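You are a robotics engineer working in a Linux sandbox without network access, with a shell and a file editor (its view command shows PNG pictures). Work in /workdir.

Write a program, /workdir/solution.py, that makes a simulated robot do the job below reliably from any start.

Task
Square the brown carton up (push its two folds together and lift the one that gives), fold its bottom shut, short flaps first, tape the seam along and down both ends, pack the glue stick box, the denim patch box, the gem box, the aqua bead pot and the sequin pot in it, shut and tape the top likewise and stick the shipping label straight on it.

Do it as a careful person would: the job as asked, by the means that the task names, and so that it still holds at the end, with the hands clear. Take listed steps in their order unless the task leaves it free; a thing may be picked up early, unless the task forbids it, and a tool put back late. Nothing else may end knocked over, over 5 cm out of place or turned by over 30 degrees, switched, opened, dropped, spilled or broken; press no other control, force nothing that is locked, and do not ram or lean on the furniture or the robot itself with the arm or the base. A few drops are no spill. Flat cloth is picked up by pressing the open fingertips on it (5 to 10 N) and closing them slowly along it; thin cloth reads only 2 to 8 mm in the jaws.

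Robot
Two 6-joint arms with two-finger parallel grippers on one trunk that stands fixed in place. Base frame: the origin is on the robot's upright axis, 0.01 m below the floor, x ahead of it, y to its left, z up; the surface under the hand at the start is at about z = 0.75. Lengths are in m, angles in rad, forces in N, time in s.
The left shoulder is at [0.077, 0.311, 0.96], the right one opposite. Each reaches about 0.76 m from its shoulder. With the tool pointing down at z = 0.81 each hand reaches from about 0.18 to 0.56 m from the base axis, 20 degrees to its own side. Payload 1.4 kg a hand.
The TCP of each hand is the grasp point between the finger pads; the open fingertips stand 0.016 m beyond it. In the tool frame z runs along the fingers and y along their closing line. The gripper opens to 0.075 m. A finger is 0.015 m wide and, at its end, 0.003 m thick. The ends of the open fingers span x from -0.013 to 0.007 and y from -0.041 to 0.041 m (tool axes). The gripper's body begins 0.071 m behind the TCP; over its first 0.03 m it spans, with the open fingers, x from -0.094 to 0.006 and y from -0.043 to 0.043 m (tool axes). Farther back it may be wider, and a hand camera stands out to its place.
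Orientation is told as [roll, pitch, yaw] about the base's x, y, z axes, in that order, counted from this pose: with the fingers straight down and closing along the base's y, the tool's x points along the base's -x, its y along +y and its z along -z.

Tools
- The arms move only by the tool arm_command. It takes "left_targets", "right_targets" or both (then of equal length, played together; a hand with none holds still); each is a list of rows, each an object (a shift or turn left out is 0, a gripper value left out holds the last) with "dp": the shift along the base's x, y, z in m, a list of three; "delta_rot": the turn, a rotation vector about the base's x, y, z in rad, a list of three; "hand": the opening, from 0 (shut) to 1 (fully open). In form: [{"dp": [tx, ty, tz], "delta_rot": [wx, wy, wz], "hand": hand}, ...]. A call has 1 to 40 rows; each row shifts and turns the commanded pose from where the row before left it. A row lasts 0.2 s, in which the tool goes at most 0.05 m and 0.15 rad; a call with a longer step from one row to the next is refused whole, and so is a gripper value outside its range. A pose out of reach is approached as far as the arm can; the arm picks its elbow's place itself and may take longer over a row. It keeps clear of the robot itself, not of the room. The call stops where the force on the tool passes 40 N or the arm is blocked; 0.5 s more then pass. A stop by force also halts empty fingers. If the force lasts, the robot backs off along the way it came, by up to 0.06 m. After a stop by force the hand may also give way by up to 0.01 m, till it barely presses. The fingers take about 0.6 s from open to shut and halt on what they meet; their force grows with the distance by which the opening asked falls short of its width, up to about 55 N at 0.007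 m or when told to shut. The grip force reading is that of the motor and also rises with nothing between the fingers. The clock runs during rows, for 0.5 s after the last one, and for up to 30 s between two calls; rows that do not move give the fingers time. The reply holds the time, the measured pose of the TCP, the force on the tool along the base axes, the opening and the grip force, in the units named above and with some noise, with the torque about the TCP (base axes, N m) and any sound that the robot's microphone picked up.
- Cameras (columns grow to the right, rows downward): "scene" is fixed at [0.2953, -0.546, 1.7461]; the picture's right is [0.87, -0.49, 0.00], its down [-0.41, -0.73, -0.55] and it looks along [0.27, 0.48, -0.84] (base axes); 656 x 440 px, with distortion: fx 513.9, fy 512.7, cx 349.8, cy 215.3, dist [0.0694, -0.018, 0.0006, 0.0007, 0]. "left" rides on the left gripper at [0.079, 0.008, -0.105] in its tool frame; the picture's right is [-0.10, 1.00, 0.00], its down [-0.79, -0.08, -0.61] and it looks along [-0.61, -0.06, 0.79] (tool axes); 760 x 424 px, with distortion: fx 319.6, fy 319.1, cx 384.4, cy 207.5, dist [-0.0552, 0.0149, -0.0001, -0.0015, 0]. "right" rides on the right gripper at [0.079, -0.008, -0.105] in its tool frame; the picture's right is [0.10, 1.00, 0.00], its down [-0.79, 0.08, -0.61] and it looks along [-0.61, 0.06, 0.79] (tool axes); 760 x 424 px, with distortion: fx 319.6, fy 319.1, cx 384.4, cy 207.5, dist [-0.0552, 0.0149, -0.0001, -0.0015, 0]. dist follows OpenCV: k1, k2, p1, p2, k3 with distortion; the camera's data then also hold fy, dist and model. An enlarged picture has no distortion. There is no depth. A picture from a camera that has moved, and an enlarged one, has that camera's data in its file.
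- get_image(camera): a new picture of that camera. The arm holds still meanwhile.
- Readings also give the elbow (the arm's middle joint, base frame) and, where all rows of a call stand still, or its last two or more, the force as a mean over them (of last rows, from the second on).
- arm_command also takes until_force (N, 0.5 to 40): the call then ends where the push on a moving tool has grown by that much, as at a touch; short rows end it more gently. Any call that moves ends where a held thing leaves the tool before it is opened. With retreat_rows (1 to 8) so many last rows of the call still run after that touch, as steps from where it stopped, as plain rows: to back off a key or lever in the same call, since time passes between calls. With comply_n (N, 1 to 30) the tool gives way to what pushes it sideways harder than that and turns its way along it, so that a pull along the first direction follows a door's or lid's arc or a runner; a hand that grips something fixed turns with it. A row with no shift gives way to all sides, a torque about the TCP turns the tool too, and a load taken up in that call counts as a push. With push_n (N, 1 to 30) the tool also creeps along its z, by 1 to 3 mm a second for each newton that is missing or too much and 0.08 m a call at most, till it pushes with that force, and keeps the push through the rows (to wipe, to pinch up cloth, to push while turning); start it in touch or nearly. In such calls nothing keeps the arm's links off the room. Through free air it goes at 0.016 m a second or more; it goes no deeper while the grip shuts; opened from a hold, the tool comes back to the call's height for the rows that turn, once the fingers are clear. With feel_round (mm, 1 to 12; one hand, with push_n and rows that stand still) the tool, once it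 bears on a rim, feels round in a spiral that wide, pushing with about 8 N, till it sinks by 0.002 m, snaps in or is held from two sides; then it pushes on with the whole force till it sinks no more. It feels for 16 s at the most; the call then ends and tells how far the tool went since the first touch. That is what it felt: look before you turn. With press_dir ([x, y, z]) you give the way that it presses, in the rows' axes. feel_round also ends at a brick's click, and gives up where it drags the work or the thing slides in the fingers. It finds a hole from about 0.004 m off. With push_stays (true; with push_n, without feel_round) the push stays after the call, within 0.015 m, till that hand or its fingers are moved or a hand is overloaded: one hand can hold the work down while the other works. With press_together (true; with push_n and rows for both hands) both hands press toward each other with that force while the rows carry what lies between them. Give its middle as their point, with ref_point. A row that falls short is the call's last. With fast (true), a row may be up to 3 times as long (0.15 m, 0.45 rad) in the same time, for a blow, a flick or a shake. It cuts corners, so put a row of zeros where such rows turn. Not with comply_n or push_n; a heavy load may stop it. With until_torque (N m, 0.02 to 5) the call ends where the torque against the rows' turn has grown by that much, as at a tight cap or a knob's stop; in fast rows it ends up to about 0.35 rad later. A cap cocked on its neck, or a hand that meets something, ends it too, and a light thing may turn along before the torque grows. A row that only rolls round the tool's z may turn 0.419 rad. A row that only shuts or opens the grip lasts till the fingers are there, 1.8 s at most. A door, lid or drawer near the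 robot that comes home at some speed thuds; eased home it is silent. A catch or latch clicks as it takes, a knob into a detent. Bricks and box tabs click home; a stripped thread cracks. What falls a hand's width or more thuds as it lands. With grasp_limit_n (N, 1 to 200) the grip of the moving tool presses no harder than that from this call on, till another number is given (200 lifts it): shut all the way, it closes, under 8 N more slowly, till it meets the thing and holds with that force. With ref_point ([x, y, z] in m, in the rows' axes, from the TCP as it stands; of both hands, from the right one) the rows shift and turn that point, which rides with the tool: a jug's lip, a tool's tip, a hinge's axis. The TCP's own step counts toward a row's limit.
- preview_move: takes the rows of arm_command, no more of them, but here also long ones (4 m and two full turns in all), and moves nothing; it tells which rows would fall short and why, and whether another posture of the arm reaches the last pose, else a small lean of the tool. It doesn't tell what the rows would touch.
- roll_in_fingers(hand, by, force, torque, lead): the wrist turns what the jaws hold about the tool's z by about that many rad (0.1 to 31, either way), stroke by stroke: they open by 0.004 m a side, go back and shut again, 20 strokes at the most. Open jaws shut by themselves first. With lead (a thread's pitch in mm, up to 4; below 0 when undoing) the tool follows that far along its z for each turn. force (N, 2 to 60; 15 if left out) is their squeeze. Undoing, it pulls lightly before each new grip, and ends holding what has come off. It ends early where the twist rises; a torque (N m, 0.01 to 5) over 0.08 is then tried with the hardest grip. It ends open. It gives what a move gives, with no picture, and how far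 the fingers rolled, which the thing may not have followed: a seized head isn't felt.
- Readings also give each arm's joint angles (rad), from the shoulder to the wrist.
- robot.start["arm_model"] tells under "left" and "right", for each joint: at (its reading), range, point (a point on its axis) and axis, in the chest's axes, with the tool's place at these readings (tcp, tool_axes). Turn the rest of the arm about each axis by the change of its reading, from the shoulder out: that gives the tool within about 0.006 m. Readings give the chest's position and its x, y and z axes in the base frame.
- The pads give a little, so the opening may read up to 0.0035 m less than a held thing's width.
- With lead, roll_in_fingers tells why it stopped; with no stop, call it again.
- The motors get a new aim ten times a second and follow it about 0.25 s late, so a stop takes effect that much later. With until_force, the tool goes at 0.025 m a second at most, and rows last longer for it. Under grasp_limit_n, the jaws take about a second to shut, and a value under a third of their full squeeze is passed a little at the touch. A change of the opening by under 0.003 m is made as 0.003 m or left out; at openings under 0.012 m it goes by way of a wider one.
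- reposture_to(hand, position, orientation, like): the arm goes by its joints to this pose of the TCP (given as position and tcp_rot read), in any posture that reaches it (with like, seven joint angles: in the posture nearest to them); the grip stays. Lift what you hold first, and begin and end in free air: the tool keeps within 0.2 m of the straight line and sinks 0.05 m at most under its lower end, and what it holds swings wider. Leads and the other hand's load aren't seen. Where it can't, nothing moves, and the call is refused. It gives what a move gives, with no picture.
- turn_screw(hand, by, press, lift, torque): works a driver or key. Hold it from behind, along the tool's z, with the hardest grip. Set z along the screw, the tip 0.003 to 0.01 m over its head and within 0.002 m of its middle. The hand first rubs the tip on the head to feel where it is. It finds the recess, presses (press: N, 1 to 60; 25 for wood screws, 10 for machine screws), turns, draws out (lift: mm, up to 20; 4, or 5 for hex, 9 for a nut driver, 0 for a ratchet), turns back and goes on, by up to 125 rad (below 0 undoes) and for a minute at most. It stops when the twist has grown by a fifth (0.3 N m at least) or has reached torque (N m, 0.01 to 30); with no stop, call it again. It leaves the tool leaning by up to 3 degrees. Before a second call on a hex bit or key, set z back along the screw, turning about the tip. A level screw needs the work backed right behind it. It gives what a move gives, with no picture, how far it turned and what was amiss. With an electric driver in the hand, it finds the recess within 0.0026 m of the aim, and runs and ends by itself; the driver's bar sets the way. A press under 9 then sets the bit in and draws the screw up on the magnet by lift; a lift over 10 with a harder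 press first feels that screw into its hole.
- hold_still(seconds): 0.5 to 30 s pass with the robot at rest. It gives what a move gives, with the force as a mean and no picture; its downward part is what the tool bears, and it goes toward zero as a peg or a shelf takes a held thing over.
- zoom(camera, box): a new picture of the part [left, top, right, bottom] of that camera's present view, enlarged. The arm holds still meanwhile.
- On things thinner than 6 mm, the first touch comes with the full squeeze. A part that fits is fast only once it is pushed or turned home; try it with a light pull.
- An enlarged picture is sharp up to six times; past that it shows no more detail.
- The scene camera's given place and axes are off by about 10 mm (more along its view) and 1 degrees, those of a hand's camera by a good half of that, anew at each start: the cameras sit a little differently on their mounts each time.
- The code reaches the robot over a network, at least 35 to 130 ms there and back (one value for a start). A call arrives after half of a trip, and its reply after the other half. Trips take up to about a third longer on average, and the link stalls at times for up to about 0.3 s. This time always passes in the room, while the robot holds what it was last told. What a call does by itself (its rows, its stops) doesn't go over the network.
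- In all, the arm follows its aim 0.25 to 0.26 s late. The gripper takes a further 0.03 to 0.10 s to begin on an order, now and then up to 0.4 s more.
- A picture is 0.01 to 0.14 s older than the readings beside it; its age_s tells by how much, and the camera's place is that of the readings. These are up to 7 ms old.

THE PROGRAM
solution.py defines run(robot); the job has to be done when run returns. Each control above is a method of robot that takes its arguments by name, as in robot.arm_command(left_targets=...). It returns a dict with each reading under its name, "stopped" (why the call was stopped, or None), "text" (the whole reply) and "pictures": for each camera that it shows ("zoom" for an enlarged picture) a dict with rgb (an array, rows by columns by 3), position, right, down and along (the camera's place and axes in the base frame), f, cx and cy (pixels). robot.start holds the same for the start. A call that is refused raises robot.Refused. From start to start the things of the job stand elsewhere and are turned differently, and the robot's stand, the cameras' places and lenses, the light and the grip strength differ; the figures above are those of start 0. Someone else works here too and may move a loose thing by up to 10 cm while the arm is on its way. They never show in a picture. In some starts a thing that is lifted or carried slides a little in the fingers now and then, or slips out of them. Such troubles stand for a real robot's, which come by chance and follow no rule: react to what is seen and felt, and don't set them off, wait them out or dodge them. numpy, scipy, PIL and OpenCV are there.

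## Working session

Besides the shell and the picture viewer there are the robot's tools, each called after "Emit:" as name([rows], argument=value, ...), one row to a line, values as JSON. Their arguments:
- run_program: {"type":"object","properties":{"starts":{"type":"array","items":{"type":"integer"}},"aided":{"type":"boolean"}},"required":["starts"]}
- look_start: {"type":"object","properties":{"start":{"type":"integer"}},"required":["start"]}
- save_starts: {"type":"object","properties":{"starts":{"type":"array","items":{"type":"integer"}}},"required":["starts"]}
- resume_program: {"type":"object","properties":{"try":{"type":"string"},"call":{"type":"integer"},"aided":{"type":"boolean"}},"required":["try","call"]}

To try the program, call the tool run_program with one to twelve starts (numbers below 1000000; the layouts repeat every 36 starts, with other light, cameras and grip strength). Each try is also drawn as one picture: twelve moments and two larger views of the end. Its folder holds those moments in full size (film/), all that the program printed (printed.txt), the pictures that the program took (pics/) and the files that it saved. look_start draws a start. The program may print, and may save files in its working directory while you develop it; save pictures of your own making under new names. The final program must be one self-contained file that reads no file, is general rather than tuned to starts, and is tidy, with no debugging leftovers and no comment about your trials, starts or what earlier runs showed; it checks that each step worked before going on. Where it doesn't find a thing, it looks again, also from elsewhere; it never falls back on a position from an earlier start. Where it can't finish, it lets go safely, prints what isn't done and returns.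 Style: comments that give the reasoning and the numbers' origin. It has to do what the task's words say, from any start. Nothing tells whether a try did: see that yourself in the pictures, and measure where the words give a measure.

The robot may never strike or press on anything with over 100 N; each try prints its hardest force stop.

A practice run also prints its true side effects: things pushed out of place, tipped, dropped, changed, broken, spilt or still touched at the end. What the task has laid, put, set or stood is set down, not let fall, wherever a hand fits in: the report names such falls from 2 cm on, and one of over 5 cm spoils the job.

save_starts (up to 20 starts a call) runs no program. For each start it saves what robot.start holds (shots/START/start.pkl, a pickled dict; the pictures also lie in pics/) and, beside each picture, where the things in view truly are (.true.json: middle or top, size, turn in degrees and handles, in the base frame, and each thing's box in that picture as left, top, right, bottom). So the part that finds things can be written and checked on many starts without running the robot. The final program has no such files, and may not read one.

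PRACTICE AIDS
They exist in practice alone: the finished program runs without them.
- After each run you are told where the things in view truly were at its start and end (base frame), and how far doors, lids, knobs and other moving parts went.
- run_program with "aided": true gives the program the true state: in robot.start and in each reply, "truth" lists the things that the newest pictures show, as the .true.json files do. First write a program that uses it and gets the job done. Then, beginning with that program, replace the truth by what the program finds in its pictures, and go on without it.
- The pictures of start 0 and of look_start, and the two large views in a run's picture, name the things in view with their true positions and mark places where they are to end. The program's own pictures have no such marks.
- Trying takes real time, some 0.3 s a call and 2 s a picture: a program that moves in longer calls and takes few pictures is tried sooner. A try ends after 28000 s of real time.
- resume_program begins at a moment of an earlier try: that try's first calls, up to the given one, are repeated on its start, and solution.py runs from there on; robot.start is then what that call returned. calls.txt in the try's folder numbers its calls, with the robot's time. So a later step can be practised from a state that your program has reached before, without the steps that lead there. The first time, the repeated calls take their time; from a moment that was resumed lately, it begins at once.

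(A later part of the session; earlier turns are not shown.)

```bash
cd /workdir && cat dev/k50_bench.py
```

```text
# ----------------------------------------------------------------------------
# The bench: what is known about the table, and moves that respect it
# ----------------------------------------------------------------------------
REST = {side: Pose((0.27, -MIRROR[side] * 0.46, 1.02), down(0, 15 * DEG)) for side in SIDES}


def leverage(name, pose):
    """Where a hand that holds a thing pushes, and with what force and where it holds it up. Only the tape gun's weight counts."""
    return (pose @ ROLLER, (GUN_WEIGHT * EZ, pose @ GUN_CENTRE)) if name == GUN else (TIP, (ZERO, ZERO))


class Bench:
    def __init__(self, robot):
        self.robot, self.arms = robot, Arms(robot)
        self.mounts = {side: read_pose(robot.start, side).inv() @ camera_pose(robot.start["pictures"][side], side) for side in SIDES}
        self.mount_errors, self.gains = dict.fromkeys(SIDES, Pose()), {}
        self.table, self.carton = 0.75, None
        self.places = {}  # pose of each thing in SHAPES that stands on the table
        # Until the table has been surveyed, all that is low over it or far back counts as taken.
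        self.clutter = Boxes.spanning((0.15, 1.2, -1, 1, 0.7, 0.845), (0.56, 1.2, -1, 1, 0.7, 1.05))
        self.edge = Pose()  # on the table's front edge, x pointing across the table
        self.load = {side: NO_BALLS for side in SIDES}
        self.gun_home, self.packed, self.lost_at = None, [], None
        self.label_grip = None  # the right fingertips' pose on the label while they hold it
        self.held = {}  # for each loaded hand: the thing's name, its pose in the hand and the place that it came from

    def supposing(self, **changes):
        other = copy.copy(self)
        vars(other).update(changes)
        return other

    def without(self, thing):
        return self.supposing(places={name: place for name, place in self.places.items() if name != thing})

    def view(self, side):
        picture = self.robot.get_image(camera=side)["pictures"][side]
        reading = {side: camera_pose(picture, side) @ self.mounts[side].inv()}
        view = View(picture, side, {k: self.arms.joints(k, reading.get(k)) for k in SIDES}, {k: self.arms.opening(k) for k in SIDES},
                    self.mounts[side] @ self.mount_errors[side])
        if side in self.gains:
            name_colours(view, self.gains[side])
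        return view

    def views(self, *sides):
        self.wait(0.5)  # a picture is up to 0.14 s older than its readings, so the arms have to be at rest
        return [self.view(side) for side in sides or SIDES]

    def look(self, at, eyes, distance):
        """Views of a point, each hand's from about the direction that `eyes` gives for it."""
        azimuth, elevation, far, roll = grid(np.arange(0, 360, 20) * DEG, np.arange(15, 90, 10) * DEG, (0.8, 1, 1.2), np.arange(-180, 180, 20) * DEG)
        out = vec(np.cos(azimuth) * np.cos(elevation), np.sin(azimuth) * np.cos(elevation), np.sin(elevation))
        # The point is to show above the fingers, which fill much of the picture's lower half.
        cameras = Pose(at + out * distance * far[:, None], axes(-out, np.cross(EZ, out)) @ rot(EZ, roll) @ rot(EX, -0.2))
        options = {}
        for side, eye in eyes.items():
            tools = cameras @ (self.mounts[side] @ self.mount_errors[side]).inv()
            detour = length(arm_posture(side, tools)[0] - arm_posture(side, self.arms.aim[side])[0])
            options[side] = tools[:, None], (10 * (1 - out @ unit(eye)) + 10 * (far - 1) ** 2 + 0.15 * detour
                                             + excess(self.obstacles().distance(tools.p), 0.09, -0.02))
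        openings = {side: self.arms.width[side] if len(self.load[side]) else FULL_OPENING for side in eyes}
        self.travel(step_of(self.choose("look at the work", options, openings), 0), openings)
        return self.views(*eyes)

    def slab(self):
        return Boxes.spanning((0.15, 1.2, -1, 1, self.table - 0.1, self.table))

    def things(self, names):
        return sum((SHAPES[name].at(self.places[name]) for name in names if name in self.places), Boxes())

    def obstacles(self):
        return self.clutter + self.things(self.places) + self.slab() + (self.carton.boxes() if self.carton else Boxes())

    def arm(self, side, opening=None, push=None):
        """An arm as it is now, or with another opening or push."""
        point, burden = leverage(*self.held.get(side, (None, None))[:2])
        return Arm(side, self.arms.width[side] if opening is None else opening, self.load[side],
                   [(self.arms.push[side] if push is None else push, point), burden])

    def free_air(self, side, opening=None):
        return Space(self.arm(side, opening), self.obstacles(), other=self.arm(OTHER[side]).at(self.arms.aim[OTHER[side]]))

    def weigh(self, options, openings, cartons=None, touched=(CARTON,), alone=False, pushes=()):
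        """Score and plan: the best stroke for each hand in `options` (strokes and their costs), the hands keeping clear of each other.

        `openings` and `pushes` hold for whole strokes or step by step. `cartons` lists the carton's boxes step by step, and
        `touched` names what the fingertips may meet. With `alone`, the other hand will be out of the way.
        """
        steps = next(iter(options.values()))[0].shape[1]
        work, avoid = self.slab() + self.things(touched), self.clutter + self.things(set(self.places) - set(touched))
        scenes = [(avoid, work + boxes) if CARTON in touched else (avoid + boxes, work) for boxes in cartons or [self.carton.boxes()] * steps]
        openings, pushes = {**self.arms.width, **openings}, {**self.arms.push, **dict(pushes)}
        arms = {side: [self.arm(side, *state) for state in zip(np.broadcast_to(openings[side], steps), np.broadcast_to(pushes[side], (steps, 3)))]
                for side in SIDES}

        def best(side, beside):
            others = [None] * steps if beside is None else map(Arm.at, arms[OTHER[side]], beside)
            index, score = best_stroke([Space(arm, *scene, other) for arm, scene, other in zip(arms[side], scenes, others)], *options[side])
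            return options[side][0][index], score

        plans = []
        for first in options:
            second = OTHER[first]
            stroke, score = best(first, None if alone or second in options else [self.arms.aim[second]] * steps)
            plans.append((score, {first: stroke}))
            if second in options:
                answer, more = best(second, stroke)
                plans[-1] = score + more, {first: stroke, second: answer}
        return min(plans, key=lambda scored: scored[0])

    def decide(self, what, plans):
        score, plan = min(plans, key=lambda scored: scored[0])
        if score >= HOPELESS:
            raise Failed(f"there is no way to {what}")
        return plan

    def choose(self, what, *args, **kwargs):
        return self.decide(what, [self.weigh(*args, **kwargs)])

    def travel(self, goals, widths=None):
        """Bring the hands to their goals through free air, one after the other. Jaws shut beforehand and open afterwards."""
        arms = self.arms
        for side, goal in goals.items():
            width = (widths or {}).get(side, arms.width[side])
            if width < arms.width[side]:
                arms.jaws({side: width})
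            space = self.free_air(side)
            if OTHER[side] in list(goals)[1:] and Space(space.arm, Boxes(), other=space.other).spare(arm_posture(side, goal)[0]) < 0.01:
                self.rest(OTHER[side])
                space = self.free_air(side)
            with contextlib.suppress(Failed):
                arms.move({side: space.route(arms.aim[side], goal)})
            self.check_hold(side)
            if length(arms.aim[side].p - goal.p) > 1e-4 or (arms.pose(side).gap(goal) > (0.012, 0.06)).any():
                arms.anchor(side)
                arms.move({side: space.route(arms.aim[side], goal)})
                self.check_hold(side)
            if width > arms.width[side]:
                arms.jaws({side: width})

    def check_hold(self, side):
        """Jaws that have lost what they held run shut."""
        if side in self.held and self.arms.opening(side) < 0.015:
            self.lost_at = self.arms.aim[side].p
            raise Failed(f"the {self.forget_hold(side)} is no longer in the {side} hand")

    def note_hold(self, side, name, pose, origin):
        self.held[side], self.load[side] = (name, pose, origin), SHAPES[name].at(pose).balls()
        self.arms.point[side], self.arms.burden[side] = leverage(name, pose)

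    def forget_hold(self, side):
        self.load[side], (self.arms.point[side], self.arms.burden[side]) = NO_BALLS, leverage(None, None)
        return self.held.pop(side)[0]

    def take(self, side, name, at, width, force):
        """From just above it, grip a thing where it is `width` wide, and lift it."""
        self.arms.move({side: self.arms.aim[side].toward(at, 0.4)}, speed=0.06)
        self.arms.settle(side)
        self.arms.move({side: at}, speed=0.05)
        self.arms.jaws({side: 0}, grasp_limit_n=force)
        require(-0.005 < self.arms.opening(side) - width < 0.006, f"the jaws missed the {name}")
        origin = self.places.pop(name)
        self.note_hold(side, name, at.inv() @ origin, origin)
        self.arms.move({side: at.shifted(0.045 * EZ)}, speed=0.06)
        self.check_hold(side)

    def set_down(self, side, place):
        at = place @ self.held[side][1].inv()
        self.travel({side: at.shifted(0.04 * EZ)})
        self.arms.move({side: at}, speed=0.05)
        self.places[self.forget_hold(side)] = place
        self.arms.press({side: ZERO})
        self.arms.jaws({side: self.arms.opening(side) + 0.025})
        self.arms.move({side: at @ Pose(-0.06 * EZ)}, speed=0.1)

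    def touch_table(self, goals):
        """Set the fingertips on the table under their goals. Returns the shifts by which it is higher than the pictures said."""
        low = {side: goal.shifted((self.table - 0.004 - (goal @ TIP)[2]) * EZ) for side, goal in goals.items()}
        self.arms.move({side: pose.shifted(0.022 * EZ) for side, pose in low.items()}, speed=0.06)
        self.arms.settle(*goals, tolerance=0.003, tries=3)
        self.arms.move(low, speed=0.04)
        return {side: np.clip((self.arms.pose(side) @ TIP)[2] - self.table, -0.004, 0.006) * EZ for side in goals}

    def withdraw(self, side):
        """Draw a hand straight away from whatever it is at, upward or backward."""
        here = self.arms.aim[side]
        ways = unit(np.vstack([vec(*grid(*[(-1, 0, 1)] * 3)) + 0.6 * (EZ - here.R[:, 2]), EZ, -here.R[:, 2]]))
        strokes = here.shifted(ways[:, None] * np.linspace(0.01, 0.06, 6)[:, None])
        space = self.free_air(side, self.arms.opening(side))
        q, room = arm_posture(side, strokes)
        if space.spare(arm_posture(side, here)[0]) < 0.01:
            spare = np.minimum(space.spare(q), 0.01)
            merit = spare.mean(1) + 3 * spare.min(1) + np.minimum(room.min(1), 0) + 0.005 * ways @ (EZ - here.R[:, 2])
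            self.arms.move({side: strokes[merit.argmax()]}, speed=0.06)

    def rest(self, *sides):
        self.travel({side: REST[side] for side in sides or SIDES})

    def wait(self, seconds):
        for part in np.diff(np.linspace(0, seconds, int(seconds // 30) + 2)):
            self.arms.reply = self.robot.hold_still(seconds=float(part))


def step_of(plan, index):
    return {side: stroke[index] for side, stroke in plan.items()}


# Joint angles in degrees, mirrored for the two arms. Between them the views cover the whole table, and
# they show the well-textured back of the room with each joint near both ends of its travel.
SURVEY = DEG * np.array([
    (-40, -10, 95, 65, 75, -60), (-30, 0, 85, 75, 95, -75), (30, 0, 80, 75, 80, -15), (20, 20, 55, 75, 80, -15),
    (25, 10, 65, 75, 95, 55), (25, -5, 95, 70, 80, 60), (5, 0, 105, 70, 20, 55), (-40, 0, 150, 70, 15, 35),
    (-40, -20, 155, -10, 25, -45), (-35, -15, 150, -35, 65, -40), (50, -15, 150, -15, 130, 10),
    (30, 10, 160, -65, 120, -100), (45, -20, 125, 60, 145, -95), (0, -10, 100, 60, 130, 0)])


def calibrate(bench):
    """Look round with both hands and measure the errors of their readings. Returns the corrected views and the features seen."""
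    arms, views = bench.arms, []

    def assume(errors):
        for side, error in zip(SIDES, errors):
            arms.sent[side] = arms.sent[side].shifted(error[12:] - ROOT_SHIFT[side])
            JOINT_ZERO[side], bench.mount_errors[side], ROOT_SHIFT[side] = error[:6], nudge(error[6:12]), error[12:]
            arms.aim[side] = arms.pose(side)

    assume(np.zeros((2, len(ARM_ERROR))))
    bench.rest()
    for q in SURVEY:
        bench.travel({side: tool_pose(side, q) for side in SIDES}, dict.fromkeys(SIDES, 0))
        views += bench.views()
    errors, features = adjust_bundle(views, bench.mounts)
    assume(errors)
    for view in views:
        view.joints = {side: q + JOINT_ZERO[side] for side, q in view.joints.items()}
        view.pose = tool_pose(view.side, view.joints[view.side]) @ bench.mounts[view.side] @ bench.mount_errors[view.side]
    return views, features
```

```bash
cd /workdir && cat dev/k20_arms.py
```

```text
# ----------------------------------------------------------------------------
# Moving the arms
# ----------------------------------------------------------------------------
ROW_TIME, MAX_ROWS, FULL_OPENING = 0.2, 40, 0.075
ROW_LIMIT = vec(0.049, 0.147)
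JOINT_STIFFNESS = vec(80, 80, 80, 10, 10, 10)  # N m per rad between command and reading
# Friction leaves each joint this far (rad) behind its command, and farther per N m that it bears.
JOINT_LAG = vec(0.008, 0.007, 0.006, 0.015, 0.013, 0.015)
LAG_PER_TORQUE = vec(0.002, 0.0022, 0.0026, 0.008, 0.012, 0.012)
MAX_TRIM = vec(4, 4, 4, 1.5, 1.5, 0.5) / JOINT_STIFFNESS  # so that a blocked hand presses some 10 N harder at most
# The links give behind their motors, unseen by the readings but seen by the hand cameras.
JOINT_FLEX = vec(0.05, 0.045, 0.02, 0.6, 0.7, 0.85) * DEG  # per N m
JOINT_PLAY = vec(0.14, 0.1, 0.12, 0.03, 0.09, 0.04) * DEG


def give(motor_torque):
    return JOINT_FLEX * motor_torque + JOINT_PLAY * np.tanh(motor_torque / 0.05)


def hand_value(width):
    return float(np.clip(width / FULL_OPENING, 0, 1))


class Arms:
    """Absolute moves of the true hands on top of the robot's relative rows.

    `aim` is where a hand is wanted. What is `sent` differs from it, joint by joint, by the joint's
    zero offset, by the lag that friction causes in the direction that the joint is `going`, by the
    bend that makes the soft joint exert the wanted `push`, and by a `trim` from the readings.
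    """

    def __init__(self, robot):
        self.robot, self.reply = robot, robot.start
        self.width = {side: self.opening(side) for side in SIDES}
        self.point = {side: TIP for side in SIDES}  # where the push acts, in tool axes
        self.burden = {side: (ZERO, ZERO) for side in SIDES}  # the force that holds a load up, and where it acts
        self.aim, self.sent, self.going, self.trim, self.push, self.wanted = {}, {}, {}, {}, {}, {}
        for side in SIDES:
            self.resync(side)

    def resync(self, side):
        """After a stop the robot takes the read pose as its command."""
        self.sent[side] = read_pose(self.reply, side)
        self.aim[side] = self.pose(side)
        self.going[side], self.trim[side], self.push[side] = np.zeros(6), np.zeros(6), ZERO
        self.wanted[side] = self.joints(side)

    def anchor(self, side):
        """After a row that fell short the robot's command is unknown; this sets it outright. For free air."""
        self.resync(side)
        try:
            self.reply = self.robot.reposture_to(hand=side, position=self.reply[side + "_position"],
                                                 orientation=self.reply[side + "_tcp_rot"],
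                                                 like=self.reply[side + "_joint angles"])
        except self.robot.Refused:
            pass

    def joints(self, side, reading=None):
        """The true joint angles, for the newest or a given reading of the TCP."""
        read = arm_posture(side, read_pose(self.reply, side) if reading is None else reading)[0]
        torque = JOINT_STIFFNESS * (arm_posture(side, self.sent[side])[0] - read) - weight_torque(side, read)
        return read + JOINT_ZERO[side] - give(torque)

    def pose(self, side):
        return tool_pose(side, self.joints(side))

    def force(self, side):
        return np.array(self.reply.get(side + "_mean force", self.reply[side + "_ft_force"]))

    def opening(self, side):
        return self.reply[side + "_gripper_width"]

    def _lead(self, side, goal, push):
        q, room = arm_posture(side, goal)
        if room < -0.05 and room < margin(side, self.aim[side]) - 0.01:
            raise Failed(f"the {side} hand can't reach {np.round(goal.p, 3)}")
        extra = bearing(side, q, [(push, self.point[side]), self.burden[side]])
        torque = extra - weight_torque(side, q)
        q = q + extra / JOINT_STIFFNESS
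        change = q - self.wanted[side]
        self.going[side] = np.clip(self.going[side] + change / 0.008, -1, 1)
        self.trim[side] = self.trim[side] * np.exp(-np.abs(change) / 0.2)
        self.aim[side], self.push[side], self.wanted[side] = goal, push, q
        lag = (JOINT_LAG + LAG_PER_TORQUE * np.abs(torque)) * self.going[side] + self.trim[side]
        q = q - JOINT_ZERO[side] + lag + give(torque + lag * JOINT_STIFFNESS)
        return tool_pose(side, np.clip(q, JOINT_LOW + (0.005, 0.005, 0.3, 0.005, 0.005, 0.005), JOINT_HIGH - 0.005))

    def play(self, paths, widths=None, push=None, **options):
        """Run lists of poses, one per row. `push` gives, per hand, the force that it is to exert by the last row."""
        widths, push = widths or {}, push or {}
        paths = {**{side: [self.aim[side]] for side in {**widths, **push}}, **paths}
        count = max(map(len, paths.values()))
        self.width.update(widths)
        pushes = {side: np.linspace(self.push[side], push.get(side, self.push[side]), count + 1)[1:] for side in paths}
        steps, last = [], dict(self.sent)
        for i in range(count):
            goal = {side: self._lead(side, path[min(i, len(path) - 1)], pushes[side][i])
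                    for side, path in paths.items()}
            n = int(max((last[side].gap(goal[side]) / ROW_LIMIT).max() for side in paths)) + 1
            steps += [{side: last[side].toward(goal[side], (k + 1) / n) for side in paths} for k in range(n)]
            last = goal
        for first in range(0, len(steps), MAX_ROWS):
            rows = {side: [] for side in paths}
            for step in steps[first:first + MAX_ROWS]:
                for side, goal in step.items():
                    here, self.sent[side] = self.sent[side], goal
                    rows[side].append({"dp": (goal.p - here.p).tolist(), "delta_rot": here.turn_to(goal).tolist(),
                                       **({"hand": hand_value(widths[side])} if side in widths else {})})
            self._send(rows, options)

    def _send(self, rows, options):
        self.reply = self.robot.arm_command(**{side + "_targets": rows[side] for side in rows}, **options)
        moving = any("dp" in each[0] for each in rows.values())
        if self.reply["stopped"] or moving and "out of reach" in self.reply["text"]:
            for side in rows:
                self.resync(side)
            raise Failed(f"a move was cut short ({self.reply['stopped'] or 'out of reach'})")

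    def move(self, goals, widths=None, speed=0.18, **options):
        """Straight moves through one or more waypoints per hand, played together, easing out."""
        goals = {side: [g] if isinstance(g, Pose) and not g.shape else list(g) for side, g in goals.items()}
        count = max(map(len, goals.values()))
        points = {side: stacked([self.aim[side]] + g + g[-1:] * (count - len(g))) for side, g in goals.items()}
        step = (speed * ROW_TIME, min(0.13, 6 * speed * ROW_TIME))
        rows = np.max([(p[:-1].gap(p[1:]) / step).max(-1) for p in points.values()], 0)
        marks = np.r_[0, np.cumsum(rows + 1e-6)]
        tail = min(0.7, 0.5 * marks[-1])
        cruise = marks[-1] - tail
        times = np.r_[np.linspace(0, cruise, int(cruise) + 2)[1:], cruise + 0.7 * tail, marks[-1]]
        share, leg = np.modf(np.minimum(np.interp(times, marks, np.arange(count + 1)), count - 1e-9))
        leg = leg.astype(int)
        return self.play({side: p[leg].toward(p[leg + 1], share) for side, p in points.items()}, widths, **options)

    def press(self, push, rows=3):
        """Change the pushes without going anywhere."""
        return self.play({side: [self.aim[side]] * rows for side in push}, push=push)

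    def jaws(self, widths, **options):
        """Open or shut fingers. A row that does nothing else lasts till they are there."""
        self.width.update(widths)
        self._send({side: [{"hand": hand_value(width)}] for side, width in widths.items()}, options)

    def settle(self, *sides, tolerance=0.002, tries=4):
        """Trim the commands until the hands are at their aims. For hands that nothing fixed holds back."""
        for _ in range(tries):
            off = [side for side in sides if length(self.pose(side).p - self.aim[side].p) > tolerance]
            if not off:
                return
            for side in off:
                error = arm_posture(side, self.aim[side])[0] - self.joints(side)
                # A joint that is led the right way and still short needs more lead.
                self.trim[side] = np.clip(self.trim[side] + error * np.where(self.going[side] * error > 0, 0.8, 0.3), -MAX_TRIM, MAX_TRIM)
                self.going[side] = np.clip(self.going[side] + error / 0.008, -1, 1)
            self.play({side: [self.aim[side]] * 2 for side in off})
```

```bash
cd /workdir && cat dev/k65_find.py dev/k85_pack.py
```

```text
# ----------------------------------------------------------------------------
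# Finding the things of the job
# ----------------------------------------------------------------------------
def look_of_box(name, colour):
    long, wide, high = ITEM_SIZES[name]
    return (convex(border(0.88 * long, 0.58 * wide, high)), WHITE, all_but(WHITE),
            [(border(long - 0.005, wide - 0.008, high), colour), (patch(0.8 * long, 0.4 * wide, high), WHITE)])


def look_of_pot(name, colour):
    radius, high = ITEM_SIZES[name][0] / 2, ITEM_SIZES[name][2]
    return (convex(ring(radius, (high - 0.008, high)), ring(radius - 0.002, (0, high))), colour | WHITE | DARK, CARDBOARD | TABLETOP,
            [(patch(radius, radius, high), WHITE), (ring(radius / 2, 0.004), colour)])


# What each thing looks like: its telling parts, the colours inside and outside their outline, and a pattern to search for.
# From afar the glue stick box's thin yellow rim blurs into the board, so it is sought last.
LOOKS = {
    GUN: (convex(ring(0.037, 0.052), GUN_HANDLE.corners()[0]), RED, all_but(RED),
          [(ring(0.022, 0.052), RED), (ring(0.046, 0.052), CARDBOARD), (GUN_HANDLE.pose @ patch(0.11, 0.008, 0), RED)]),
    FEEDER: (convex(LABEL_ON_FEEDER @ LABEL_CORNERS), WHITE, DARK | TABLETOP | BLUE,
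             [(LABEL_ON_FEEDER @ border(0.1, 0.062, 0), WHITE), (border(0.11, 0.11, 0.01), DARK | BLUE)]),
    BOARD: (BOARD_SHAPE.corners(), CARDBOARD, TABLETOP, [(border(0.28, 0.17, 0.004), BROWN), (border(0.32, 0.21, 0.004), TABLETOP)]),
    "aqua bead pot": look_of_pot("aqua bead pot", GREEN), "sequin pot": look_of_pot("sequin pot", PURPLE),
    "gem box": look_of_box("gem box", PINK | RED), "denim patch box": look_of_box("denim patch box", BLUE),
    "glue stick box": look_of_box("glue stick box", YELLOW | CARDBOARD)}
GOOD_FIT = 0.45


def locate(bench, name, views, near, reach=None):
    """Note the place of a thing if the views show it: about at the pose `near`, or within `reach` of that point."""
    parts, inside, outside, pattern = LOOKS[name]
    others = bench.carton.boxes() + bench.things(set(bench.places) - {name, BOARD})
    for _ in range(3 if reach else 1):
        place = search(views, pattern, planar(*near[:2], bench.table + 0.004, 0), reach, np.arange(-180, 180, 10) * DEG, others) if reach else near
        foot = vec(*place.p[:2], bench.table)
        on_board = name in ITEM_SIZES and bench.things([BOARD]).distance(foot) < 0.001
        place, quality = fit_place(views, parts, Pose(foot + on_board * BOARD_HEIGHT * EZ, place.R), inside, outside, others)
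        # From close by much of a thing is in shade, so less is asked where it only has to be confirmed.
        if quality > (GOOD_FIT if reach or length(place.p - near.p) > 0.006 else 0.25):
            bench.places[name] = place
            return True
        others += SHAPES[name].at(place)  # something that only looks like it
    return False


def locate_flat_carton(bench, views, height):
    """The same for the flat carton, which also tells the table's height if that is known only within `height`."""
    flat, long, wide = Carton(Pose((0, SHORT / 2, CARD))), 2 * (HINGE[0] + FLAP), LONG + SHORT
    pattern = [(patch(long - 0.03, wide - 0.03, 0.008), BROWN), (border(long + 0.03, wide + 0.03, 0), TABLETOP)]
    others = bench.things(bench.places)
    place = search(views, pattern, Pose((0.5, 0, bench.table)), 0.5, np.arange(-90, 90, 5) * DEG, others)
    place, quality = fit_place(views, flat.boxes().corners(), place, CARDBOARD, TABLETOP, others, height)
    if quality > GOOD_FIT:
        bench.table, bench.carton = place.p[2], flat.changed(place @ flat.pose)
    return quality > GOOD_FIT


def map_table(bench, views, features):
    """The table's front edge, and boxes round all else that is on it."""
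    known = bench.carton.boxes() + bench.things(bench.places)
    colours = [colours_beside(view, known) for view in views]
    cells = vec(np.arange(0.1, 0.9, 0.01)[:, None], np.arange(-0.8, 0.8, 0.01), bench.table)
    bare, covered = [agreement(views, colours, cells, wanted) for wanted in (TABLETOP, all_but(TABLETOP))]
    # The edge is the line behind which most of the bare table lies, and least else.
    edges = planar(*grid(np.arange(0.1, 0.4, 0.005), [0], [bench.table], np.arange(-15, 16) * DEG))
    bench.edge = max(edges, key=lambda edge: (bare - covered)[:35][(edge.inv() @ cells[:35])[..., 0] > 0].sum())
    taken = ndimage.binary_opening((bare < 0.1) & (covered > 0.3) & ((bench.edge.inv() @ cells)[..., 0] > 0.02), np.ones((3, 3)))
    # Cloth lies up to 0.09 high. What is taller shows by its features.
    tall = features[(features[:, 2] > bench.table + 0.06) & (length(features - (0.6, 0, bench.table)) < 0.8) & (features[:, 0] > 0.4)]
    points = np.vstack([cells[taken] + 0.05 * EZ, tall[(length(tall[:, None] - tall) < 0.05).sum(1) > 4]])
    # What is white all along the table's end is a wall.
    white = cells[0, (agreement(views, colours, cells, WHITE | DARK)[25:55] > 0.6).mean(0) > 0.5, 1]
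    walls = Boxes.spanning(*[(0, 1.2, *sorted((beyond[np.abs(beyond).argmin()], 2 * beyond[0])), 0, 2)
                             for beyond in (white[white > 0.55], white[white < -0.55]) if len(beyond) > 3])
    points = points[((known + walls).distance(points * (1, 1, 0) + bench.table * EZ) > 0.02) & (points[:, 0] < 0.9)]
    block = np.unique(np.floor((points[:, 1:] - (0, bench.table)) / 0.1), axis=0, return_inverse=True)[1].ravel()
    parts = [points[block == k] for k in np.unique(block)]
    bench.clutter = walls + Boxes.spanning(*[np.c_[part.min(0) - (0.005, 0.01, 0.05), part.max(0) + (0.02, 0.01, 0.04)]
                                             for part in parts if length(part[:, :2]).min() < 0.87])


def survey(bench):
    views, features = calibrate(bench)
    bench.gains = {side: white_balance(views[SIDES.index(side)::2], bench.table) for side in SIDES}
    for view in views:
        name_colours(view, bench.gains[view.side])
    for turn in (15 * DEG, -15 * DEG, None):
        bench.places, missing = {}, CARTON
        if locate_flat_carton(bench, views, 0.02):
            missing = " and the ".join(name for name in LOOKS if not locate(bench, name, views, (0.5, 0), 0.7))
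        if not missing:
            return map_table(bench, views, features)
        require(turn, f"the {missing} can't be seen")
        for q in SURVEY[1:7]:
            bench.travel({side: tool_pose(side, q + (turn, 0, 0, 0, 0, turn)) for side in SIDES})
            views += bench.views()


# Directions from which the hands look at something: first these, and if that isn't enough, the next.
VIEWPOINTS = [{side: vec(x, -MIRROR[side] * y, 1) for side in SIDES} for x, y in ((-0.5, 0.7), (-0.6, 0.15), (0, 1.2))]


def find(bench, name, near):
    """Look for a thing, first near a point and then all over the table."""
    views = []
    for eyes, reach in zip(VIEWPOINTS, (0.2, 0.4, 0.7)):
        sides = [side for side in SIDES if MIRROR[side] * near[1] < reach / 2]
        views += bench.look(vec(*near[:2], bench.table), {side: eyes[side] for side in sides}, 0.36)
        if locate(bench, name, views, near, reach):
            return
    raise Failed(f"the {name} can't be seen")


def beside_carton(bench):
    """What may be mistaken for cardboard or hide it: the other things, the hands' loads and the wooden floor."""
    floor = Boxes.spanning((-0.5, 0, -1, 1, -0.01, 0)).at(bench.edge)
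    loads = [SHAPES[name].at(bench.arms.pose(side) @ pose) for side, (name, pose, _) in bench.held.items()]
    return sum(loads, bench.things(bench.places) + floor)


def fit_carton(bench, views, guess, leeway=1.0, colours=CARDBOARD):
    """The carton as the views show it, starting from a guess, and how well that fits."""
    def state(x):
        carton = guess.sheared(guess.corner + x[3])
        return Carton(carton.pose.turned(x[2] * EZ, guess.middle.p).shifted(vec(*x[:2], 0)), carton.corner, guess.flaps + free * x[4:].reshape(2, 4))

    # Flaps that are turned in keep the carton square. Those that it rests on and those that are shut stay as they are.
    shear = 0.3 if guess.flaps.max() < 40 * DEG else 0.03
    free = (guess.flaps < vec(89.5, 60, 89.5, 60) * DEG) & np.array([[guess.up != TOP], [guess.up != BOTTOM]]) & (not guess.is_flat)
    x, quality = fit_outline(views, lambda x: state(x).boxes().corners(), np.r_[leeway * vec(0.03, 0.03, 0.25, shear), [0.15 * leeway**0.5] * 8],
                             colours, all_but(colours), beside_carton(bench), (30, 20, 12, 7, 4, 4)[2 * (leeway < 1):])
    return state(x), quality


def measure_short_flaps(views, carton):
    """The open carton with its upper short flaps where their free edges show most contrast; folded in, they are no part of its outline."""
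    end, angles, half = carton.up, np.arange(-80, 126, 2) * DEG, SHORT / 2 - 0.003
    rim = np.vstack([vec(FLAP, half * np.linspace(-0.85, 0.85, 20), 0), vec(*grid(np.linspace(0.03, FLAP - 0.008, 7), (-half, half)), 0)])
    out = 0.006 * np.where(rim[:, :1] == FLAP, EX, np.sign(rim) * EY)
    for wall in 2 * SHORT_WALLS:
        frames = carton.flap_frames()[end, wall] @ Pose(R=rot(-EY, angles - carton.flaps[end, wall]))
        points, others, score = frames[:, None, None] @ np.array([rim - out, rim + out]), carton.boxes()[np.arange(12) != 4 + 4 * end + wall], 0
        for view in views:
            pixels = view.project(points)
            shade = np.log(sample(cv2.blur(view.rgb, (3, 3)), pixels, 0) + 15.0)
            colours = sample(view.colours, pixels, HIDDEN)
            contrast = np.minimum(np.abs(shade[:, 0] - shade[:, 1]).max(-1) / 0.3, 1) * (colours[:, 0] & (CARDBOARD | MIXED) > 0)
            in_sight = (colours != HIDDEN).all(1) & ~others.hide(view.pose.p, points[:, 0])
            score += (in_sight * np.clip(length(pixels[:, 0] - pixels[:, 1]) / 4 - 0.5, 0, 1) * (contrast - 0.4)).sum(1)
        score = ndimage.gaussian_filter1d(score, 1.5) - 3 * np.minimum(np.abs(angles - carton.flaps[end, wall]), 1)
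        carton = carton.changed(flaps={(end, wall): angles[score.argmax()]})
    return carton


def seek_carton(bench, views, guess):
    """Fits for a carton that is about as guessed, but may be anywhere near, turned, and sheared while it is open."""
    foot = Pose(vec(*guess.middle.p[:2], bench.table))
    for shape in [guess] + [guess.sheared(60 * DEG)] * int(guess.flaps.max() < 40 * DEG and guess.corner > 70 * DEG):
        pattern = [(0.97 * (shape.boxes().balls(0.025)[:, :3] - foot.p), CARDBOARD)]
        place = search(views, pattern, foot, 0.35, np.arange(-90, 90, 10) * DEG, beside_carton(bench))
        for turn in np.arange(0, 180, 30) * DEG:
            yield fit_carton(bench, views, shape.changed(Pose(place.p, rot(EZ, wrap(place.yaw + turn, np.pi))) @ foot.inv() @ shape.pose))


def find_carton(bench, *other_guesses):
    """Look at the carton. If it isn't as expected, it may be as one of the other guesses; a second look has to confirm that."""
    views, guesses = [], (bench.carton, *other_guesses)
    for eyes in VIEWPOINTS:
        views += bench.look(bench.carton.middle.p, {side: eyes[side] for side in SIDES if side not in bench.held}, 0.42)
        carton, quality = fit_carton(bench, views, bench.carton)
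        if quality < 0.72:
            other = max((fit for guess in guesses for fit in seek_carton(bench, views, guess)), key=lambda fit: fit[1])
            carton, quality = other if other[1] > quality + 0.03 else (carton, quality)
        if carton.is_open:
            carton, quality = fit_carton(bench, views, measure_short_flaps(views, carton), 0.3)
        as_expected = (carton.middle.gap(bench.carton.middle) < (0.04, 0.35)).all()
        if quality > 0.4:
            bench.carton = carton
        if quality > 0.6 and (as_expected or eyes is VIEWPOINTS[-1]):
            return views
    raise Failed("the carton can't be made out")


def has_moved(bench, name, sides):
    """Look from where the hands are whether a thing is still in its place, and find it again if not."""
    views = bench.views(*sides)
    if name == CARTON:
        # From so near little of the outline shows, much of it in shade, so another place counts only if it fits clearly better.
        (_, staying), (seen, moving) = [fit_carton(bench, views, bench.carton, leeway, CARDBOARD | DARK) for leeway in (0.06, 1)]
        if staying > 0.45 and (moving < staying + 0.05 or (bench.carton.middle.gap(seen.middle) < (0.012, 0.1)).all()):
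            return False
        find_carton(bench)
        return True
    before = bench.places[name]
    if not locate(bench, name, views, before):
        find(bench, name, before.p)
        return True
    return (before.gap(bench.places[name]) > (0.004, 0.06)).any()


def approach(bench, name, what, make_plans, opening):
    """Choose a plan and bring the hands to its start; anew if the thing has been moved by the time they are there."""
    scores = []
    for look_again in (True, True, False):
        plans = make_plans()
        scores.append(min(score for score, _ in plans))
        require(scores[-1] < scores[0] + 4, f"the {name} has got to where it is hard to reach")
        plan, *details = bench.decide(what, plans)
        bench.travel({side: REST[side] for side in SIDES if side not in plan})
        bench.travel(step_of(plan, 0), opening if isinstance(opening, dict) else dict.fromkeys(plan, opening))
        if not (look_again and has_moved(bench, name, [side for side in plan if side not in bench.held])):
            return plan, *details


# ----------------------------------------------------------------------------
# Packing
# ----------------------------------------------------------------------------
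ITEM_GRIP = 12.0
# Two rows along the carton. The fingers' roots leave no room to set anything nearer to a long wall.
SLOTS = {"aqua bead pot": (-0.087, -0.034), "gem box": (-0.074, 0.036), "sequin pot": (-0.03, -0.034),
         "glue stick box": (0.03, 0.037), "denim patch box": (0.056, -0.033)}


def carton_floor(bench):
    return Pose(vec(*bench.carton.lid.p[:2], bench.table + 2 * CARD), bench.carton.lid.R)


def plan_packing(bench, name):
    (long, wide, high), (x, y), floor = ITEM_SIZES[name], SLOTS[name], carton_floor(bench)
    turn, lean, roll, along, inward = grid(np.arange(0, 360, 20 if long == wide else 180) * DEG, np.arange(-20, 41, 5) * DEG, np.linspace(-1, 1, 7) * (12 if long == wide else 18) * DEG,
                                          
                                           np.unique(np.linspace(-1, 1, 7) * (long / 2 - 0.014) * (long > wide)), vec(3, 8, 13) * DEG)
    grip = Pose(vec(along, 0, max(0.02, high - 0.012)), down(0, lean))

    def rolled(angle, opening):
        """The jaws may close at a slant, since the thing rights itself; the lower fingertip has to stay over the ground."""
        return grip.turned(angle[:, None] * EX).shifted(np.outer(np.maximum(TIP[2] + 0.002 + opening / 2 * np.abs(angle) - grip.p[:, 2], 0), EZ))

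    pick = bench.places[name] @ planar(0, 0, 0, turn) @ rolled(roll, FULL_OPENING)
    put = floor @ planar(x, y, 0, np.pi) @ rolled(-np.sign(y) * inward, wide)
    # On the way in, hand and camera keep to the middle; up there the arm reaches only with a leaning hand.
    aside = 0.6 * unit(floor.inv() @ ARM_ROOT[LEFT])[1]
    entry = [floor @ Pose(vec(-0.09 * np.sin(a), -0.07 * b, z), down(np.pi, a, b))
             for a, b, z in ((np.maximum(lean, 0.65), aside, 0.215), (np.maximum(lean, 0.3), 0.6 * aside, 0.11))]
    strokes = stacked([pick.shifted(0.05 * EZ), pick, *entry, put.shifted(0.04 * EZ), put], 1)
    cost = (roll / 0.2) ** 2 + (along / 0.06) ** 2 + lean**2 + (inward / 0.25) ** 2
    score, plan = bench.weigh({LEFT: (strokes, cost)}, {LEFT: wide - 0.01}, touched=(CARTON, name, BOARD), alone=True)
    return score, (plan,)


def draw_nearer(bench, name):
    """Drag a thing that is too far to grip toward the left arm, with a fingertip pressed on it."""
    def plans():
        place, (long, wide, high) = bench.places[name], ITEM_SIZES[name]
        toward = unit((ARM_ROOT[LEFT] - place.p) * (1, 1, 0))
        tips = place @ vec(0, 0, high) + np.outer((0, 0, 0.07, 0.07), toward) + np.outer((0.04, 0, 0, 0.04), EZ)
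        score, plan = bench.weigh({LEFT: (Pose(tips, ATTITUDES[:, None]) @ Pose(-TIP), tilt(ATTITUDES) ** 2)}, {LEFT: 0}, touched=(name, BOARD), alone=True)
        return [(score, (plan,))]

    stroke = approach(bench, name, f"reach the {name}", plans, 0)[0][LEFT]
    bench.arms.settle(LEFT)
    bench.arms.move({LEFT: stroke[1]}, speed=0.04, push={LEFT: -3 * EZ})
    bench.arms.move({LEFT: stroke[2]}, speed=0.04)
    bench.arms.move({LEFT: stroke[3]}, speed=0.06, push={LEFT: ZERO})
    find(bench, name, stroke[2].p)


def pack_item(bench, name):
    arms, wide = bench.arms, ITEM_SIZES[name][1]
    stroke = approach(bench, name, f"pack the {name}", lambda: [plan_packing(bench, name)], min(wide + 0.026, FULL_OPENING))[0][LEFT]
    bench.take(LEFT, name, stroke[1], wide - 0.001, ITEM_GRIP)
    bench.travel({LEFT: stroke[2]})
    arms.move({LEFT: stroke[3:5]}, speed=0.06)
    arms.settle(LEFT, tolerance=0.003, tries=2)
    arms.move({LEFT: stroke[5]}, speed=0.04)
    bench.check_hold(LEFT)
    arms.jaws({LEFT: wide + 0.008})
    bench.packed.append(bench.forget_hold(LEFT))
    arms.move({LEFT: stroke[4:1:-1]}, speed=0.08)
    find_carton(bench)


def rate_putting(bench, name):
    """How well a thing would go in, if it lay within easy reach."""
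    return plan_packing(bench.supposing(places={name: planar(0.42, 0.38, bench.table + 0.05, np.pi / 2)}), name)[0]


def rate_packing(bench):
    return plan_bend(bench, bench.carton.left_to_right(SHORT_WALLS), OUTWARD)[0] + sum(rate_putting(bench, name) for name in SLOTS) / 2


def pack(bench):
    if not bench.packed:
        bring_carton(bench, TOP, rate_packing, lambda x, y, yaw: ((x - 0.42) / 0.05) ** 2 + (y / 0.08) ** 2 + ((yaw - 40) / 30) ** 2)
    if bench.carton.flaps[TOP, SHORT_WALLS].max() > -12 * DEG:
        # The hand with its camera is nearly as long as the carton, so the short flaps have to make way.
        bend_flaps(bench, [bench.carton.left_to_right(SHORT_WALLS)], OUTWARD)
    for _ in range(2 * len(SLOTS)):
        scores = {name: plan_packing(bench, name)[0] for name in SLOTS if name in bench.places}
        if not scores:
            break
        name = min(scores, key=scores.get)
        if scores[name] > rate_putting(bench, name) + 3 and length((bench.places[name].p - ARM_ROOT[LEFT])[:2]) > 0.5:
            draw_nearer(bench, name)
        else:
            pack_item(bench, name)
    bench.look(carton_floor(bench).p, {RIGHT: EZ}, 0.36)
    require(len(bench.packed) == len(SLOTS), "not all things are in the carton")
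```

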